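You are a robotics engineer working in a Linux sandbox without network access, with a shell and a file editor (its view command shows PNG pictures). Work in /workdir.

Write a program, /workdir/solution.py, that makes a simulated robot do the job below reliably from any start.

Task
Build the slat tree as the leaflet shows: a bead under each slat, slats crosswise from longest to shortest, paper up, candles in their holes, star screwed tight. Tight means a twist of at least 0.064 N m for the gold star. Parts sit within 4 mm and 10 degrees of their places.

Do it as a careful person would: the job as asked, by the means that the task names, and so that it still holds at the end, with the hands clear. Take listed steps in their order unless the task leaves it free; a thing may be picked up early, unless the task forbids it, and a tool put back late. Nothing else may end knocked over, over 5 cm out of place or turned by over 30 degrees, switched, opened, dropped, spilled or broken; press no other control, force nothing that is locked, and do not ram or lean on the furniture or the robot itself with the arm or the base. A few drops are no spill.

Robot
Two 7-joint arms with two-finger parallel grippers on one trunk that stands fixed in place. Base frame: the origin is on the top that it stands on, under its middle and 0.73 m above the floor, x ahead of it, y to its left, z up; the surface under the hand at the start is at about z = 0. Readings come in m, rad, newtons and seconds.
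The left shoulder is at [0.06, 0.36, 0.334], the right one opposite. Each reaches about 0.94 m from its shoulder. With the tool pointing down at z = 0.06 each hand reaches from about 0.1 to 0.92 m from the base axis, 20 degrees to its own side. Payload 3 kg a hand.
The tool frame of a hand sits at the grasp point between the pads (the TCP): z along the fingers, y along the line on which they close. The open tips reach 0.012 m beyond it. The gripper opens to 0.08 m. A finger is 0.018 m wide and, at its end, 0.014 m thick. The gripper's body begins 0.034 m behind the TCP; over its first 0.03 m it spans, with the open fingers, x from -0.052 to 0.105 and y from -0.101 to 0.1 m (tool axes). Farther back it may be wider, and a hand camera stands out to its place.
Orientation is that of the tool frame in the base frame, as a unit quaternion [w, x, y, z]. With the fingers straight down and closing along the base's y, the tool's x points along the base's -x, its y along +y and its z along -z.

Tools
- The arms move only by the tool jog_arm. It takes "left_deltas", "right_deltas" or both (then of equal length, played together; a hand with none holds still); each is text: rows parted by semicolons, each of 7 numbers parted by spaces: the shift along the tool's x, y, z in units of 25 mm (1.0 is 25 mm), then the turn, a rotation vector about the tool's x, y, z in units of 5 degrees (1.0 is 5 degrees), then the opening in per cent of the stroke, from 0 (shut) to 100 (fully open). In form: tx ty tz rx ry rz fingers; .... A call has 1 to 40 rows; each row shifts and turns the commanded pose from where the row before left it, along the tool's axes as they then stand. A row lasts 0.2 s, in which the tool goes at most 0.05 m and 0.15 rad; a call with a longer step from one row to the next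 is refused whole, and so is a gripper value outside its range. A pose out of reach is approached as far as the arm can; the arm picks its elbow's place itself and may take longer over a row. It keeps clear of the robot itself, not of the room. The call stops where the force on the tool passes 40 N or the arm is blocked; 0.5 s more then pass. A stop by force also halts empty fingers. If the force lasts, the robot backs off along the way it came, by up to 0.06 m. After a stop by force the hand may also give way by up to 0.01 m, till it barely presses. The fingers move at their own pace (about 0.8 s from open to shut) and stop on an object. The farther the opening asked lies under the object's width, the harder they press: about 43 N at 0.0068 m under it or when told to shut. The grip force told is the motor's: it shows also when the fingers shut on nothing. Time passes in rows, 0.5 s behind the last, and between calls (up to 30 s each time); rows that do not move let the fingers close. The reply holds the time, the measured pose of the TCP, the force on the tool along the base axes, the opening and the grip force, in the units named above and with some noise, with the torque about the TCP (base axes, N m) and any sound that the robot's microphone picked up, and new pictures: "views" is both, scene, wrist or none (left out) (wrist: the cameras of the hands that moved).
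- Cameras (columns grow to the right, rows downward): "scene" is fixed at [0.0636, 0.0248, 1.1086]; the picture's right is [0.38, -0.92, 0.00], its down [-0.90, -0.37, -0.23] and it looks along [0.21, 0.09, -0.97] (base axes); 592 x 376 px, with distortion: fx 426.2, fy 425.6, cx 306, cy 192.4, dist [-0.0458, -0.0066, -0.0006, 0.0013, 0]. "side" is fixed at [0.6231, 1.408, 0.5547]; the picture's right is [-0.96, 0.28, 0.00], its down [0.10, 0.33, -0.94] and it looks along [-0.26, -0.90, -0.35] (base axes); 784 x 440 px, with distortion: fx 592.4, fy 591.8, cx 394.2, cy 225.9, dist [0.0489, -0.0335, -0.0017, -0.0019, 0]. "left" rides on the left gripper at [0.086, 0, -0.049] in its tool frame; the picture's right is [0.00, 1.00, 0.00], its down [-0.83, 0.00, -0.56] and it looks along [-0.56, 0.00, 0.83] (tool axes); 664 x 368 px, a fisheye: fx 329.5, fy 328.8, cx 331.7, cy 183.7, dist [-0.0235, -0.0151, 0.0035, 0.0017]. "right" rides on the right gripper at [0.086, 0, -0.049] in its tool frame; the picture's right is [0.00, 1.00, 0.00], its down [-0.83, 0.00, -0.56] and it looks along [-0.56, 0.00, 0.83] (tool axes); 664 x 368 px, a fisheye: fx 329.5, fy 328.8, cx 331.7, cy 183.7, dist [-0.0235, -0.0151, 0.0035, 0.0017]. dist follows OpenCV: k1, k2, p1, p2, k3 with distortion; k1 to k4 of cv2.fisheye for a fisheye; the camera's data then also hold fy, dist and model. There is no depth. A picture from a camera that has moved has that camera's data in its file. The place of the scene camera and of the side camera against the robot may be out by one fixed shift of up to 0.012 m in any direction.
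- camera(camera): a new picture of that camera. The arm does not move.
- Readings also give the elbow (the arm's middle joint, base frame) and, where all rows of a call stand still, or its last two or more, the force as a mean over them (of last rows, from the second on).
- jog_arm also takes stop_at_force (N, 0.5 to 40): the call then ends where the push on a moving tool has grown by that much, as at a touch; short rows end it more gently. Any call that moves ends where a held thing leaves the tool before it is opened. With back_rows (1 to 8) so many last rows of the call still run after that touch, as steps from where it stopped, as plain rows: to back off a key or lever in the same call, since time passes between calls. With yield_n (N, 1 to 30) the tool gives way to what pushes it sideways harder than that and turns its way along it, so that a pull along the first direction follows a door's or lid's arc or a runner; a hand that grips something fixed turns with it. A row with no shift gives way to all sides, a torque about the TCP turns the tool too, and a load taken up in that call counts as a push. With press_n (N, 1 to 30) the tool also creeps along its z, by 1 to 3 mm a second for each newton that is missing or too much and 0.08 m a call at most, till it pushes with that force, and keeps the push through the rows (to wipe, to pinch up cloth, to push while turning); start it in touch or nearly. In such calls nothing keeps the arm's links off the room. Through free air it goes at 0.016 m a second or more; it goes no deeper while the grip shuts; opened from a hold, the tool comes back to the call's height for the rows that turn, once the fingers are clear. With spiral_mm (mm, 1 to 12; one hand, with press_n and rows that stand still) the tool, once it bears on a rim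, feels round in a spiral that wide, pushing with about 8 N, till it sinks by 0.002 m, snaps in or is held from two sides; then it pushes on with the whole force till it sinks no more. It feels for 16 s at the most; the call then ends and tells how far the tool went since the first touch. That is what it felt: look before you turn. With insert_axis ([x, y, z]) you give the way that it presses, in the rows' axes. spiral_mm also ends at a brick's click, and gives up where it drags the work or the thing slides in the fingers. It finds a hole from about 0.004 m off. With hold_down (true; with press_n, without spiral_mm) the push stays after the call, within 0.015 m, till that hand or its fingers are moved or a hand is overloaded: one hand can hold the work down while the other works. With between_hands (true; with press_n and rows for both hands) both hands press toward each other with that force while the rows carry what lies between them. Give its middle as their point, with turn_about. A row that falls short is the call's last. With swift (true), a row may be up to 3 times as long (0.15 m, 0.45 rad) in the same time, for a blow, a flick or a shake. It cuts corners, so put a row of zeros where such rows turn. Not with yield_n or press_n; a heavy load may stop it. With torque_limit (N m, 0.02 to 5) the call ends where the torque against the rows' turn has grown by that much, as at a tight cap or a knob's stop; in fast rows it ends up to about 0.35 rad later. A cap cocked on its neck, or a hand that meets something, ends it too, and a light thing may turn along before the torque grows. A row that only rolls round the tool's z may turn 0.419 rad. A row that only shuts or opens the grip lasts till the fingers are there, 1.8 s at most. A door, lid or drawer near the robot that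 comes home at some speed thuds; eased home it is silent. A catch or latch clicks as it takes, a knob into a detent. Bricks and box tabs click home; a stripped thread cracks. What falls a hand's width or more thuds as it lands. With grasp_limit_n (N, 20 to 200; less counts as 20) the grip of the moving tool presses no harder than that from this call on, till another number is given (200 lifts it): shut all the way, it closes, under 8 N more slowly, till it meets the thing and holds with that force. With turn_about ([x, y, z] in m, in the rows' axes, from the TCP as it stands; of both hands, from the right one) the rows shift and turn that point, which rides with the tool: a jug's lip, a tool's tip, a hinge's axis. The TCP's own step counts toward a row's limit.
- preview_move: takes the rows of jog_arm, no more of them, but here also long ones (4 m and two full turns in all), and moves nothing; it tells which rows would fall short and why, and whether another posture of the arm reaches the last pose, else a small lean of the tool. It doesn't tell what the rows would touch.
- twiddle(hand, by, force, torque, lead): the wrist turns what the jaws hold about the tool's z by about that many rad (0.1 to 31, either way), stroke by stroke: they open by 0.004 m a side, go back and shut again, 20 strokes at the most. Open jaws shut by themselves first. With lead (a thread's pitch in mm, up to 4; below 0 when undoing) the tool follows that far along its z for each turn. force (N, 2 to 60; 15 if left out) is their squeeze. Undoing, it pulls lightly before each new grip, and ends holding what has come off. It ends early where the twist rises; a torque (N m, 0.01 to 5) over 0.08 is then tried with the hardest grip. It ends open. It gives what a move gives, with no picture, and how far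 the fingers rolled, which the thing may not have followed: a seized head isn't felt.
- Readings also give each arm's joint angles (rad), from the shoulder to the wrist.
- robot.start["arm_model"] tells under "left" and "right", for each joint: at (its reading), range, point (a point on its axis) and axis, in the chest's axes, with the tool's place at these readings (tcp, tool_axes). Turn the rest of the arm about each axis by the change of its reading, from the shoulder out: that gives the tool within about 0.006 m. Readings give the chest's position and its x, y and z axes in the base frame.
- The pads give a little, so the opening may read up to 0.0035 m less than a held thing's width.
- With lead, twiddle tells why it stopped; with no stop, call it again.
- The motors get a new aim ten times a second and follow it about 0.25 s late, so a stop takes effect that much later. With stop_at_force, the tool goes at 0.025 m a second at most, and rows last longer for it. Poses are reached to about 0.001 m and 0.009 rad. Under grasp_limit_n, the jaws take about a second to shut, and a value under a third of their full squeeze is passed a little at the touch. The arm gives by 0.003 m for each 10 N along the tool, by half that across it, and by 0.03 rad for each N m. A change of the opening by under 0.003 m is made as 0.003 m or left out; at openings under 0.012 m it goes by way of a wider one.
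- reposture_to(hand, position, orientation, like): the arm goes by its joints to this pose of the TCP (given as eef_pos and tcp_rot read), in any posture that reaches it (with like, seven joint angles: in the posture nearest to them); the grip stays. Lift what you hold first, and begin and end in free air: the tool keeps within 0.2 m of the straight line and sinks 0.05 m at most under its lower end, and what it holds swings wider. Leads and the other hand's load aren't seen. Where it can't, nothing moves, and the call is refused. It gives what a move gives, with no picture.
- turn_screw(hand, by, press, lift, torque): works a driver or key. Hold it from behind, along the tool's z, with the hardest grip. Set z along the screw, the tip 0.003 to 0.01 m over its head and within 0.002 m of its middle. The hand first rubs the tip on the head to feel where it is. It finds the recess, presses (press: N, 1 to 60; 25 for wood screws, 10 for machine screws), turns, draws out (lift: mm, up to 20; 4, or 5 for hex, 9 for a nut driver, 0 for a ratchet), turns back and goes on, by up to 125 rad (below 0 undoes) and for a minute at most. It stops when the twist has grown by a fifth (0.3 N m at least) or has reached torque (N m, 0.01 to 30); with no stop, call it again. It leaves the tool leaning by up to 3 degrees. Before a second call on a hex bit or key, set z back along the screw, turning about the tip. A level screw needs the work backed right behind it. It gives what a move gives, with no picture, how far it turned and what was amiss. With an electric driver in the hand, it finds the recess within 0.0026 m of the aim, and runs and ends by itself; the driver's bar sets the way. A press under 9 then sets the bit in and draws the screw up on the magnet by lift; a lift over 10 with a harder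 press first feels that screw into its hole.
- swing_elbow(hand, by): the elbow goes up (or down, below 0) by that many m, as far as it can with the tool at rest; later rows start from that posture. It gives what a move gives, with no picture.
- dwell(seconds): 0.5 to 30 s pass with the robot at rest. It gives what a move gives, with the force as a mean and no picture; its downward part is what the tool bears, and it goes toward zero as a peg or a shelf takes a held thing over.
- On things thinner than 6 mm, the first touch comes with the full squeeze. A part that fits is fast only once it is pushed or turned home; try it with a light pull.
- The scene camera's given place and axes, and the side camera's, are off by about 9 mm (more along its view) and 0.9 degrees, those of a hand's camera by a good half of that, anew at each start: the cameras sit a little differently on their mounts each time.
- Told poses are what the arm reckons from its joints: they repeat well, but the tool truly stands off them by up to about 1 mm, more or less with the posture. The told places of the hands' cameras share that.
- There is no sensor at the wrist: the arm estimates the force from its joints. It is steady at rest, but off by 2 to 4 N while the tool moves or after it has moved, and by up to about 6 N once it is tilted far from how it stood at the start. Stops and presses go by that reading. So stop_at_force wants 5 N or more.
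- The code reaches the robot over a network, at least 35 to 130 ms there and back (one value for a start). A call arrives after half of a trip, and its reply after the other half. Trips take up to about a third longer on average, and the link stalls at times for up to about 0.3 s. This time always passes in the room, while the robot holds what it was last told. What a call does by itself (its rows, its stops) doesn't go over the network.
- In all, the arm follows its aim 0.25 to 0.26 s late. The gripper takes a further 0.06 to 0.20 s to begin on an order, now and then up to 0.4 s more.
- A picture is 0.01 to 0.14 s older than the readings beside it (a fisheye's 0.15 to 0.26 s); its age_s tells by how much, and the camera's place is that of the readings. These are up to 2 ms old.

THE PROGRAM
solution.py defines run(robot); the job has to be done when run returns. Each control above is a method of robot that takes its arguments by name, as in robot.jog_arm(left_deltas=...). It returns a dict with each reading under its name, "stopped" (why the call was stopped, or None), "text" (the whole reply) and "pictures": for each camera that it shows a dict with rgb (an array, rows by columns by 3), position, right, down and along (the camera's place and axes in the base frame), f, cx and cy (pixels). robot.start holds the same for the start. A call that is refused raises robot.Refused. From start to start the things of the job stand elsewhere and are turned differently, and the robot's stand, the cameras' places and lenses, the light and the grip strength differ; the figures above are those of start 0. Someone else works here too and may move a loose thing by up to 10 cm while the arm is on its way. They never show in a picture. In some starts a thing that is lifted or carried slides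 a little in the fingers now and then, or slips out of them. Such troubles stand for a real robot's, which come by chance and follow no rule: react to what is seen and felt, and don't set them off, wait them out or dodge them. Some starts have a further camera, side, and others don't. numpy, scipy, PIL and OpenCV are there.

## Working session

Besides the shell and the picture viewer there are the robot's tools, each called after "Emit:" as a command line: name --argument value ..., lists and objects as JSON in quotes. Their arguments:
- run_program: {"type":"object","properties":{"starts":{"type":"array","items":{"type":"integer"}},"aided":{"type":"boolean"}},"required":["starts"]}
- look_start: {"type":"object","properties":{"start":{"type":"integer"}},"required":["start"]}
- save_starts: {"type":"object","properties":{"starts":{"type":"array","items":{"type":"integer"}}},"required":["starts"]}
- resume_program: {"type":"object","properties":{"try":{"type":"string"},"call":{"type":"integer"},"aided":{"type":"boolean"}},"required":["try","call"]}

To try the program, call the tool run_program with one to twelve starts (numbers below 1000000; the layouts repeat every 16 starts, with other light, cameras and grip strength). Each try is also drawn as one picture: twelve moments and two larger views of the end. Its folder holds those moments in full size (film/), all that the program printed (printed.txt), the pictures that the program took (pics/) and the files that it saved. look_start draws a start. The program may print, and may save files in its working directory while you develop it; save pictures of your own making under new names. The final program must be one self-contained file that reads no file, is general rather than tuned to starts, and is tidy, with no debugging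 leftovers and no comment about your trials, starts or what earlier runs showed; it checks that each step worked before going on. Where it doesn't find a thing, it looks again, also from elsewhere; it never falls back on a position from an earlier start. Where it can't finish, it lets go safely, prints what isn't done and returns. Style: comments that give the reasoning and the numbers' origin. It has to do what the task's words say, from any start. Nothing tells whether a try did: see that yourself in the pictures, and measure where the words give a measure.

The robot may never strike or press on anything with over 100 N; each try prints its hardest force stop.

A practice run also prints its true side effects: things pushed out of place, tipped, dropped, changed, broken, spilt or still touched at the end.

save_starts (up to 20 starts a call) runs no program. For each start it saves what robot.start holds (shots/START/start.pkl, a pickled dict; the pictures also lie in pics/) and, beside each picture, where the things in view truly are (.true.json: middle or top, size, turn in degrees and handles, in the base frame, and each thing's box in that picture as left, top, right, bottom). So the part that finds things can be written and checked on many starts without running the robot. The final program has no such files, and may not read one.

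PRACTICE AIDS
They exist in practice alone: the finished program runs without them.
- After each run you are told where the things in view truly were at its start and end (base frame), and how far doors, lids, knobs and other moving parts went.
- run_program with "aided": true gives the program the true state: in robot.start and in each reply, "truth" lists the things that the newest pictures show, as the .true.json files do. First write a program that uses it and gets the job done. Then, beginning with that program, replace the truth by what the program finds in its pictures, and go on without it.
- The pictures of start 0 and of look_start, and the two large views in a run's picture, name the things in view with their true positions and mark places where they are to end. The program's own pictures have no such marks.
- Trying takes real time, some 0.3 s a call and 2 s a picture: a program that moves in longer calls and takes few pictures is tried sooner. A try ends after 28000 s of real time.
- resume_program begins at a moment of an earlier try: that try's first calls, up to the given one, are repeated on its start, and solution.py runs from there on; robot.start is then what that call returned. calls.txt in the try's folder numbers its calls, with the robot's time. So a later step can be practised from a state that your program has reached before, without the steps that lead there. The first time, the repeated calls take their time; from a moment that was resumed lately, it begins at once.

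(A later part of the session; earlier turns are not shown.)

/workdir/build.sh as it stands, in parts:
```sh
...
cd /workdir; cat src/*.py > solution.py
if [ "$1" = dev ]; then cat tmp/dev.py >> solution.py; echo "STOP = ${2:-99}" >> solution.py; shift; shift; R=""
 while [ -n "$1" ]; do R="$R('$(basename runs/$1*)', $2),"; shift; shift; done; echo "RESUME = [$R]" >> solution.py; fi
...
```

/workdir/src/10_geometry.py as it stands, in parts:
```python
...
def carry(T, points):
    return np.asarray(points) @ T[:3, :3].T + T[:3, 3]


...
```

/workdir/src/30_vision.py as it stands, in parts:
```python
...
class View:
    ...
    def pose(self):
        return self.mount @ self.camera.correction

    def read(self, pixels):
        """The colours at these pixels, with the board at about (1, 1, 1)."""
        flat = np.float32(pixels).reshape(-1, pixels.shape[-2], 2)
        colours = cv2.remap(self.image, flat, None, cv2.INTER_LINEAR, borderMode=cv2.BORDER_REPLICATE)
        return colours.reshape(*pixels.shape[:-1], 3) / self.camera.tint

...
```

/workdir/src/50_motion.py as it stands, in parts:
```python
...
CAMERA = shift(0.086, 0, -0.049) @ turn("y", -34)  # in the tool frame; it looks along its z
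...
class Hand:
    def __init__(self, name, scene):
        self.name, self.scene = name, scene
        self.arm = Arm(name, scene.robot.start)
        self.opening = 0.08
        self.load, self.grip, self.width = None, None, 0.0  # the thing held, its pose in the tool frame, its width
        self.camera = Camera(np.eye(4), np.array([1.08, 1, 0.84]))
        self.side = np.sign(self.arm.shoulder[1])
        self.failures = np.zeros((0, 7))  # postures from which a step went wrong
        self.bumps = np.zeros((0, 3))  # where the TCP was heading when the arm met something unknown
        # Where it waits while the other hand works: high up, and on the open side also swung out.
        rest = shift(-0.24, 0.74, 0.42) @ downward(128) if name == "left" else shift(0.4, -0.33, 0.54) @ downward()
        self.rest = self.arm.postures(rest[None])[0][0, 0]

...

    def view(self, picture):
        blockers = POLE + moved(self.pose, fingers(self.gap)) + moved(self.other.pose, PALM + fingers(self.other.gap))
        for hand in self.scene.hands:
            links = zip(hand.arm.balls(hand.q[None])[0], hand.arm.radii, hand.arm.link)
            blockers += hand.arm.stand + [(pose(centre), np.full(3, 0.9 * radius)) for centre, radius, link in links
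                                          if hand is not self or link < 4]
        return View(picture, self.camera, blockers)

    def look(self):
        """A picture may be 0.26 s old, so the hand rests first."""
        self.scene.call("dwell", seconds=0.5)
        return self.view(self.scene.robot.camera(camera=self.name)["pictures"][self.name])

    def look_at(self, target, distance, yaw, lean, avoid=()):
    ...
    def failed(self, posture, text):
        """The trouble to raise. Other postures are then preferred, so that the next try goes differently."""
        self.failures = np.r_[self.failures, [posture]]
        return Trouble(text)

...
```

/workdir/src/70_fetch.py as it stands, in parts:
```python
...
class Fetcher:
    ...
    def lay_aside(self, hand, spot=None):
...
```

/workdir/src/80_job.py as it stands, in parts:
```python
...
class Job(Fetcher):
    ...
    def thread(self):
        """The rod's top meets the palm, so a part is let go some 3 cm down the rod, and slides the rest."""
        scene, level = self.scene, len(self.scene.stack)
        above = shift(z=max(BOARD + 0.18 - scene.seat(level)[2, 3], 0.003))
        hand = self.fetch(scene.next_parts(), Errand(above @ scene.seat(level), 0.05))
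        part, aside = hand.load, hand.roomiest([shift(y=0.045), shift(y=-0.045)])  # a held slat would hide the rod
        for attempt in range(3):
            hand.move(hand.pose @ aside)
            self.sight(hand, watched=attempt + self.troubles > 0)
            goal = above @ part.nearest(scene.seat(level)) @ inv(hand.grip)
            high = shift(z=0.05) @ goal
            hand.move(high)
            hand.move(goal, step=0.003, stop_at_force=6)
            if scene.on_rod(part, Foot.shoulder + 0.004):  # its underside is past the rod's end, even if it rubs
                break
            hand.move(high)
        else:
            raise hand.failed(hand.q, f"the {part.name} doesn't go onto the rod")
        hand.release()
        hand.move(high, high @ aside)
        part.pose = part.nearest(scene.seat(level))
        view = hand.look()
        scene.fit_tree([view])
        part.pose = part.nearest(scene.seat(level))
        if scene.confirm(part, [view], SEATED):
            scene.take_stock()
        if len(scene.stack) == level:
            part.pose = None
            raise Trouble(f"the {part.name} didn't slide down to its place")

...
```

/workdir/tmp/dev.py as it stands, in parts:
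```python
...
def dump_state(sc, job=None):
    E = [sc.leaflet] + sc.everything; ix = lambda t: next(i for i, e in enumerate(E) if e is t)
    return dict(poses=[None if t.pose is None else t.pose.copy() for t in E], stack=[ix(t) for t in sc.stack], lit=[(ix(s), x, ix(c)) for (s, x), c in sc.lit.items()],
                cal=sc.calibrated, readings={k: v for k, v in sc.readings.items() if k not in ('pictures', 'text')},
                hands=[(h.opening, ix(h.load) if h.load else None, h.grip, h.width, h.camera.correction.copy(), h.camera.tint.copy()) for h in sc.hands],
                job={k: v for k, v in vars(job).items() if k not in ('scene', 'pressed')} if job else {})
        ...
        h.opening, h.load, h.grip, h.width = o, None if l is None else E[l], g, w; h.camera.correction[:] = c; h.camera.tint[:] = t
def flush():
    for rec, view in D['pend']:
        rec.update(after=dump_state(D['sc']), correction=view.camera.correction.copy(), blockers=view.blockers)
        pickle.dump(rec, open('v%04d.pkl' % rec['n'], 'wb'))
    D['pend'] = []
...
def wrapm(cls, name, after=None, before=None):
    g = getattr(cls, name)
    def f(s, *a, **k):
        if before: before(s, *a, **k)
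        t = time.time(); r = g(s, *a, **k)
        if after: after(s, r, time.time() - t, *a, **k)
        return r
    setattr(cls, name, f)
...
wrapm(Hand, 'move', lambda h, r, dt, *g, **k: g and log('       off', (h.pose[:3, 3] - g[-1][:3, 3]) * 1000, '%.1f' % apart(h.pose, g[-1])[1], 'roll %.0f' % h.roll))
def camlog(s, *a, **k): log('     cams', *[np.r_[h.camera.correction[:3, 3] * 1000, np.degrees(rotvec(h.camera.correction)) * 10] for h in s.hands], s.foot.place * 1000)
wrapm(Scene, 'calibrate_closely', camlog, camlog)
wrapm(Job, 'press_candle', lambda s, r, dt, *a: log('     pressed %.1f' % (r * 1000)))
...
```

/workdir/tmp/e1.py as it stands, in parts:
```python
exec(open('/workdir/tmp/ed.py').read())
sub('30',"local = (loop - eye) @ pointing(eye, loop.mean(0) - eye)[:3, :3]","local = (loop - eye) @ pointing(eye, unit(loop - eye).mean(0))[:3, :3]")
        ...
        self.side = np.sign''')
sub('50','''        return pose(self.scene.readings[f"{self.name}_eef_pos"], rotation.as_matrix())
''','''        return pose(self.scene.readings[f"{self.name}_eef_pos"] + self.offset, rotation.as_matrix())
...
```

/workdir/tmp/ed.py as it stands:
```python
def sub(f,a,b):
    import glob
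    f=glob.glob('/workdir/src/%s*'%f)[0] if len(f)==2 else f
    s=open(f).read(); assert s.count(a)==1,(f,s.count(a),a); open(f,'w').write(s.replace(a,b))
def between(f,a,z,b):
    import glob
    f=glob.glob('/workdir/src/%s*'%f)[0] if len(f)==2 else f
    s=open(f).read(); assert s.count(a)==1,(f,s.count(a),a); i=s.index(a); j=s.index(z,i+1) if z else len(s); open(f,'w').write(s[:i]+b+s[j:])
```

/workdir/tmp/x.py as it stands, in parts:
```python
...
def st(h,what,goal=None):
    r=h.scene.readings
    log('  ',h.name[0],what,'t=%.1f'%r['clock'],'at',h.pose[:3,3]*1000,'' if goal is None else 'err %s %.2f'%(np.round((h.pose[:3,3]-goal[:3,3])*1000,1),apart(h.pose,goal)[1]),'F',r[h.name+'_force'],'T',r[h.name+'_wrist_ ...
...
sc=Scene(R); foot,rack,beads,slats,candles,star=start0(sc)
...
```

```bash
cd /workdir && cat > tmp/e.py <<'E'
exec(open('/workdir/tmp/ed.py').read())
sub('50','''        self.side = np.sign(self.arm.shoulder[1])
''','''        self.side = np.sign(self.arm.shoulder[1])
        self.bias, self.sightings = np.zeros(3), 0.1 * np.eye(6, 7)  # the TCP reading's error, and the equations for it
''')
sub('50','''        return pose(self.scene.readings[f"{self.name}_eef_pos"], rotation.as_matrix())''','''        return pose(self.scene.readings[f"{self.name}_eef_pos"] + self.bias, rotation.as_matrix())''')
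sub('50','''    def view(self, picture):
''','''    def reconcile(self, picture):
        """The TCP reads a steady millimetre off from where the camera's told place puts it.

        Least squares part that error, which is fixed in the room, from the mount's, which turns with the tool.
        """
        off = picture["position"] - carry(self.pose, CAMERA[:3, 3]) + self.bias
        self.sightings = np.r_[self.sightings, np.c_[np.eye(3), self.pose[:3, :3], off]]
        self.bias = np.linalg.lstsq(self.sightings[:, :6], self.sightings[:, 6], rcond=None)[0][:3]

    def view(self, picture):
''')
sub('50','''        return self.view(self.scene.robot.camera(camera=self.name)["pictures"][self.name])
''','''        picture = self.scene.robot.camera(camera=self.name)["pictures"][self.name]
        self.reconcile(picture)
        return self.view(picture)
''')
sub('80','''        else:
            raise hand.failed(hand.q, f"the {part.name} doesn't go onto the rod")
''','''        else:
            trouble = hand.failed(hand.q, f"the {part.name} doesn't go onto the rod")
            if self.troubles:  # a fresh grip may do better
                self.lay_aside(hand)
            raise trouble
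''')
sub('tmp/dev.py','''cal=sc.calibrated, ''','''cal=sc.calibrated, bias=[(h.bias.copy(), np.linalg.qr(h.sightings, mode='r')) for h in sc.hands], ''')
sub('tmp/dev.py','''def flush():''','''    for h, (b, g) in zip(sc.hands, st.get('bias', [])): h.bias, h.sightings = b, g
def flush():''')
sub('tmp/dev.py','''for h in s.hands], s.foot.place * 1000)
wrapm(Scene, 'calibrate_closely\'''','''for h in s.hands], s.foot.place * 1000, 'bias', *[h.bias * 1000 for h in s.hands])
wrapm(Scene, 'calibrate_closely\'''')
E
python tmp/e.py; awk 'length>130{print FILENAME":"FNR": "length": "$0}' src/*.py; awk 'length>120' src/*.py | wc -l; cat tmp/kall.sh
```

```text
src/30_vision.py:87: 139:         before, after = distances[index] * np.sin(shares * arcs[index]), np.roll(distances, -1)[index] * np.sin((1 - shares) * arcs[index])
src/50_motion.py:261: 135:             routes = (self.route(goal, *effort, banned) for effort in ((0.035, 0), (0.02, 0), (0.015, 40), (0.008, 100), (0.006, 400)))
src/60_scene.py:119: 152:             self.star.pose = self.foot.pose @ pose((inv(before) @ self.star.pose)[:3, 3]) @ turn("z", heading(self.star.pose) - heading(self.foot.pose))
src/60_scene.py:192: 135:         if not (self.choose(thing, [thing.pose], views, spread, -0.1) or self.choose(thing, self.search(thing, views), views, spread)):
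src/60_scene.py:271: 135:             if thing.pose is None and not self.choose(thing, self.other_places(thing), views, UPRIGHT, -0.1 * (thing in self.candles)):
src/70_fetch.py:37: 139:             for pick in hand.reaches(np.r_[tools, tools, tools], np.r_[costs, costs + 4, costs + 8], fingers(width + SPARE), rises, solid):
src/70_fetch.py:64: 132:                 ways.append(way._replace(cost=way.cost + (18 if errand and not self.put(hand.other, thing, usual, errand) else 10)))
src/80_job.py:132: 134:                 if solid_gaps(lifted, thing.solid, tree).min() < 0 or not self.best_way(thing, solid=scene.obstacles([thing]) + tree):
src/80_job.py:174: 133:         """One camera judges the candle's distance and slant to 3 mm and 4 degrees. The rack told them better, unless it has slid."""
src/80_job.py:209: 134:                 fit([([candle], leeway(2, 0.05, 3, 0.1, top))], [view], [part for part in scene.known() if part is not slat], reach=8)
src/80_job.py:294: 134:                 return pose(carry(scene.foot.pose, (0, 0, Foot.stud + height)) + off) @ turn("z", heading(star.pose)) @ inv(hand.grip)
src/80_job.py:351: 134:         """Half turns, since the plate is the same after one; the pitch is 1 mm, and the last 2 mm to the rod's shoulder go slowly."""
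67
#!/bin/bash
cd /workdir; export OMP_NUM_THREADS=1 OPENBLAS_NUM_THREADS=1
o=""; L=""; for a in "$@"; do case $a in -*) o="$o $a";; *) L="$L $a";; esac; done
echo ${L:-$(seq 0 15)} | tr ' ' '\n' | xargs -P2 -n1 python tmp/kin.py $o
```

```bash
cd /workdir && cp -r src tmp/src044pre && awk 'length>120{print substr(FILENAME,5,2)":"FNR": "$0}' src/*.py
```

```text
20:44:     sure = 0.75  # the share of its outlines that must show; the thing itself shows 0.1 to 0.2 more, look-alikes that much less
20:92:     outlines = [Outline("solid", "red", rings(*((0.015 - 0.0026 * abs(h) ** 3.5, 0.0075 * h) for h in np.linspace(-1, 1, 7)))),
20:119:         self.sockets = [(side * (length / 2 - 0.013), 0, 0.006 - HOLE) for side in (-1, 1) if length > 0.15]  # the holes' bottoms
20:120:         # The holes are snug: a candle first tips the slat by 8 degrees, till that binds on the rod, and only then goes in.
20:124:                          *(Outline("hole", "green", rings((0.00595, 0.006), x=x, count=16)) for x, _, _ in self.sockets)]
20:138:         return [carry(self.pose, (np.sign(along) * share * self.length, 0, 0.006)) for share in (0.3, 0) if abs(along) > 0.8]
20:180:         for face, side, inward, depth in itertools.product(faces, (-1, 1), (0, 10, -10, -20, -30), (0.009, 0.007, 0.005)):
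20:195:                 Outline("solid", "wood", frames((0.006, 0.006, top), (0.006, 0.006, 0.197), (0.0042, 0.0042, shoulder))),
30:10: Camera = collections.namedtuple("Camera", "correction tint")  # from its told pose to the true one; how it shows the board
30:76:             loop = loop[cv2.convexHull(np.float32(local[:, :2] / np.abs(local[:, 2:]))[:, None], returnPoints=False)[:, 0]]
30:87:         before, after = distances[index] * np.sin(shares * arcs[index]), np.roll(distances, -1)[index] * np.sin((1 - shares) * arcs[index])
30:91:                       np.tile(contrasts(outline), (len(index), 1, 1)), np.full(len(index), "hole" if hole else outline.colour)))
30:177:                     row[:, 6 * c:6 * c + 6] = -np.c_[slopes @ T[:3, :3], np.cross(points - T[:3, 3], slopes) @ T[:3, :3]]
30:207:         _, kinds, counts = np.unique(np.concatenate([some.kinds for some in found]), return_inverse=True, return_counts=True)
30:219:     inside, outside = ((view.read(pixels + side * found.normals) * found.weights[:, 0]).sum(axis=-1) for side in (-5, 5))
30:258:             score = cv2.filter2D(self.likeness, -1, inside / inside.sum() - around / around.sum(), borderType=cv2.BORDER_CONSTANT)
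50:12: POLE = drum(0.05, (0, 0.06)) + block((-0.03, 0.03), (-0.03, 0.03), (0, 1.1)) + block((0, 0.065), (-0.035, 0.035), (0.05, 0.2))
50:152:             q, index, room = q[good], np.repeat(batch, len(swings))[good.ravel()], np.repeat(room, len(swings))[good.ravel()]
50:192:         """The quickest chain of joint-space lines that keeps the margin, by way of raised postures and random detours."""
50:209:         middle = np.array([(q[0] + q[2], raised, 0, bent, 0, wrist, roll) for q in between for roll in (q[6], *ends[:, 6])
50:261:             routes = (self.route(goal, *effort, banned) for effort in ((0.035, 0), (0.02, 0), (0.015, 40), (0.008, 100), (0.006, 400)))
50:294:         return "; ".join(" ".join(f"{value:.5f}" for value in [*row, self.opening / 0.0008]) for row in rows or [[0] * 6])
50:298:         stopped = self.scene.call("jog_arm", **{f"{self.name}_deltas": self.rows(goals, step, degrees)}, views="none", **options)
60:76:         return yaw + np.mean([wrap(heading(slat.pose) - yaw, 90) for slat in self.slats]) if len(self.stack) == 12 else yaw
60:88:                    + [moved(seat @ pose(socket), Candle.solid) for slat, seat in seats for socket in slat.sockets if candles], [])
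60:115:         """Sets the tree's parts where its build puts them. Only a slat's turn within its play, and the star, are free."""
60:119:             self.star.pose = self.foot.pose @ pose((inv(before) @ self.star.pose)[:3, 3]) @ turn("z", heading(self.star.pose) - heading(self.foot.pose))
60:175:             if angle(normal, UP) < nearly * thing.flat and abs(thing.place[2] - ground - rest[2, 3]) < 0.001 * (1 + nearly):
60:176:                 thing.pose = pose((*thing.place[:2], ground + rest[2, 3]), pointing(UP, normal)[:3, :3].T @ thing.pose[:3, :3])
60:192:         if not (self.choose(thing, [thing.pose], views, spread, -0.1) or self.choose(thing, self.search(thing, views), views, spread)):
60:250:             jammed = [shift(z=BOARD + Foot.shoulder - seat[2, 3]) @ seat @ turn("y", tilt) for tilt in range(-30, 31, 6)]
60:259:         """Checks each loose thing, and searches for those that are missing. A candle stays in its hole unless plainly gone."""
60:265:         spreads = {thing: STANDING if thing is self.rack else UPRIGHT if thing in self.candles else LEANING for thing in free}
60:271:             if thing.pose is None and not self.choose(thing, self.other_places(thing), views, UPRIGHT, -0.1 * (thing in self.candles)):
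60:274:         groups = [([thing], self.settle(thing, views)) for thing in self.spare(free) if thing not in (self.rack, *self.candles)]
60:287:             if norm(part.place - seat[:3, 3]) < 0.004 and max(angle(part.pose[:3, 2], UP), turned) < 10 and not self.holder(part):
60:314:         """The leaflet tells where board and walls are. Till then the hands stay high, and the elbows over the shoulders."""
60:332:         board = carry(self.leaflet.pose, list(itertools.product(np.arange(-0.33, 0, 0.02), np.arange(-0.42, 0.42, 0.02), [0])))
60:354:                   [(-0.4, 0.1, 0.4, 0, 40), (-0.4, 0.45, 0.4, 0, 30), (0, 0.42, 0.38, 40, 20), (-0.17, 0.08, 0.36, 90, -10)])
60:359:                     views.append(hand.look_at(carry(self.leaflet.pose, (x, hand.side * y, 0)), distance, hand.side * yaw, lean))
70:37:             for pick in hand.reaches(np.r_[tools, tools, tools], np.r_[costs, costs + 4, costs + 8], fingers(width + SPARE), rises, solid):
70:64:                 ways.append(way._replace(cost=way.cost + (18 if errand and not self.put(hand.other, thing, usual, errand) else 10)))
70:68:         """Down to `tool` the way the pick was planned, and shut. A stop within 3 mm of it is the board under the tips."""
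70:78:         """Grips a thing; tells the hand, and the pose it came from. Plans anew if the close look shows the thing elsewhere."""
70:107:             if gaps[other] < 0.1 and self.best_way(thing, solid=scene.obstacles([thing, other])) and self.best_way(other):
70:117:         """Level shifts with nothing in their way: short ones first, and those along or across the thing, which go straight."""
70:125:             if all(gap.min() > gap[0] - 0.001 for gap in (solid_gaps(line, thing.solid, solid, far=0.004) for solid in solids)):
70:141:         for point, yaw, lean in itertools.product(thing.tops(ahead), range(0, 360, 5), (0, 15, -15, 30, -25, 45, -34, 56)):
70:142:             yield abs(lean) / 15 + 3 + 3 * (yaw % 15 > 0), pinch(point + 0.003 * UP, yaw, lean, 0, -0.009 * np.sign(lean))
70:148:             for reach in itertools.islice(hand.reaches(np.array(tools), costs, fingers(0), 0.05 * UP, scene.obstacles()), 60):
70:149:                 ways = hand.reaches(np.array([reach.tool, reach.high]), (0, 0), fingers(0), slide, scene.obstacles([thing]))
70:177:         points = np.r_[thing.points(), carry(grasp, frames((0.009, hand.width / 2 + 0.021, TIP + 0.001)))]  # with the finger tips
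70:265:             if thing in scene.candles and thing.serves(hand.grasp.tool):  # laid down it would roll; the tree can be turned
80:7: STROKE = (-70, 110)  # the wrist's roll at both ends of a half turn; its range of 164 degrees leaves a quarter turn before it
80:8: LIFT = 0.013  # gets the tree 5 mm off the board: some 5 mm only undo a push, and the arm gives 3 mm under the tree's 9 N
80:29:                                         ("the star isn't screwed tight", not (self.tight and scene.star_is_on()))) if left]
80:47:         """A picture from the other hand, across this hand's line of sight, along which one camera judges depth poorly."""
80:72:         """Brings the better hand over the rod, above the star's top, with the fingers wide enough to pass round the star."""
80:73:         ways = [(hand, hand.over(self.scene.foot.place + 0.195 * UP, 0.1)) for hand in self.scene.hands if not hand.load]
80:132:                 if solid_gaps(lifted, thing.solid, tree).min() < 0 or not self.best_way(thing, solid=scene.obstacles([thing]) + tree):
80:174:         """One camera judges the candle's distance and slant to 3 mm and 4 degrees. The rack told them better, unless it has slid."""
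80:197:         """Stands the candle beside its hole. Its foot is then where the line of sight meets the paper, to about 0.4 mm."""
80:209:                 fit([([candle], leeway(2, 0.05, 3, 0.1, top))], [view], [part for part in scene.known() if part is not slat], reach=8)
80:216:         """Pushes past the tool pose `seated`, and comes back to it. Tells how high the candle stands, by the slat's tilt.
80:250:             high = self.press_candle(hand, slat, socket, shift(z=carry(slat.pose, socket)[2] - hand.load.place[2]) @ hand.pose)
80:294:                 return pose(carry(scene.foot.pose, (0, 0, Foot.stud + height)) + off) @ turn("z", heading(star.pose)) @ inv(hand.grip)
80:351:         """Half turns, since the plate is the same after one; the pitch is 1 mm, and the last 2 mm to the rod's shoulder go slowly."""
```

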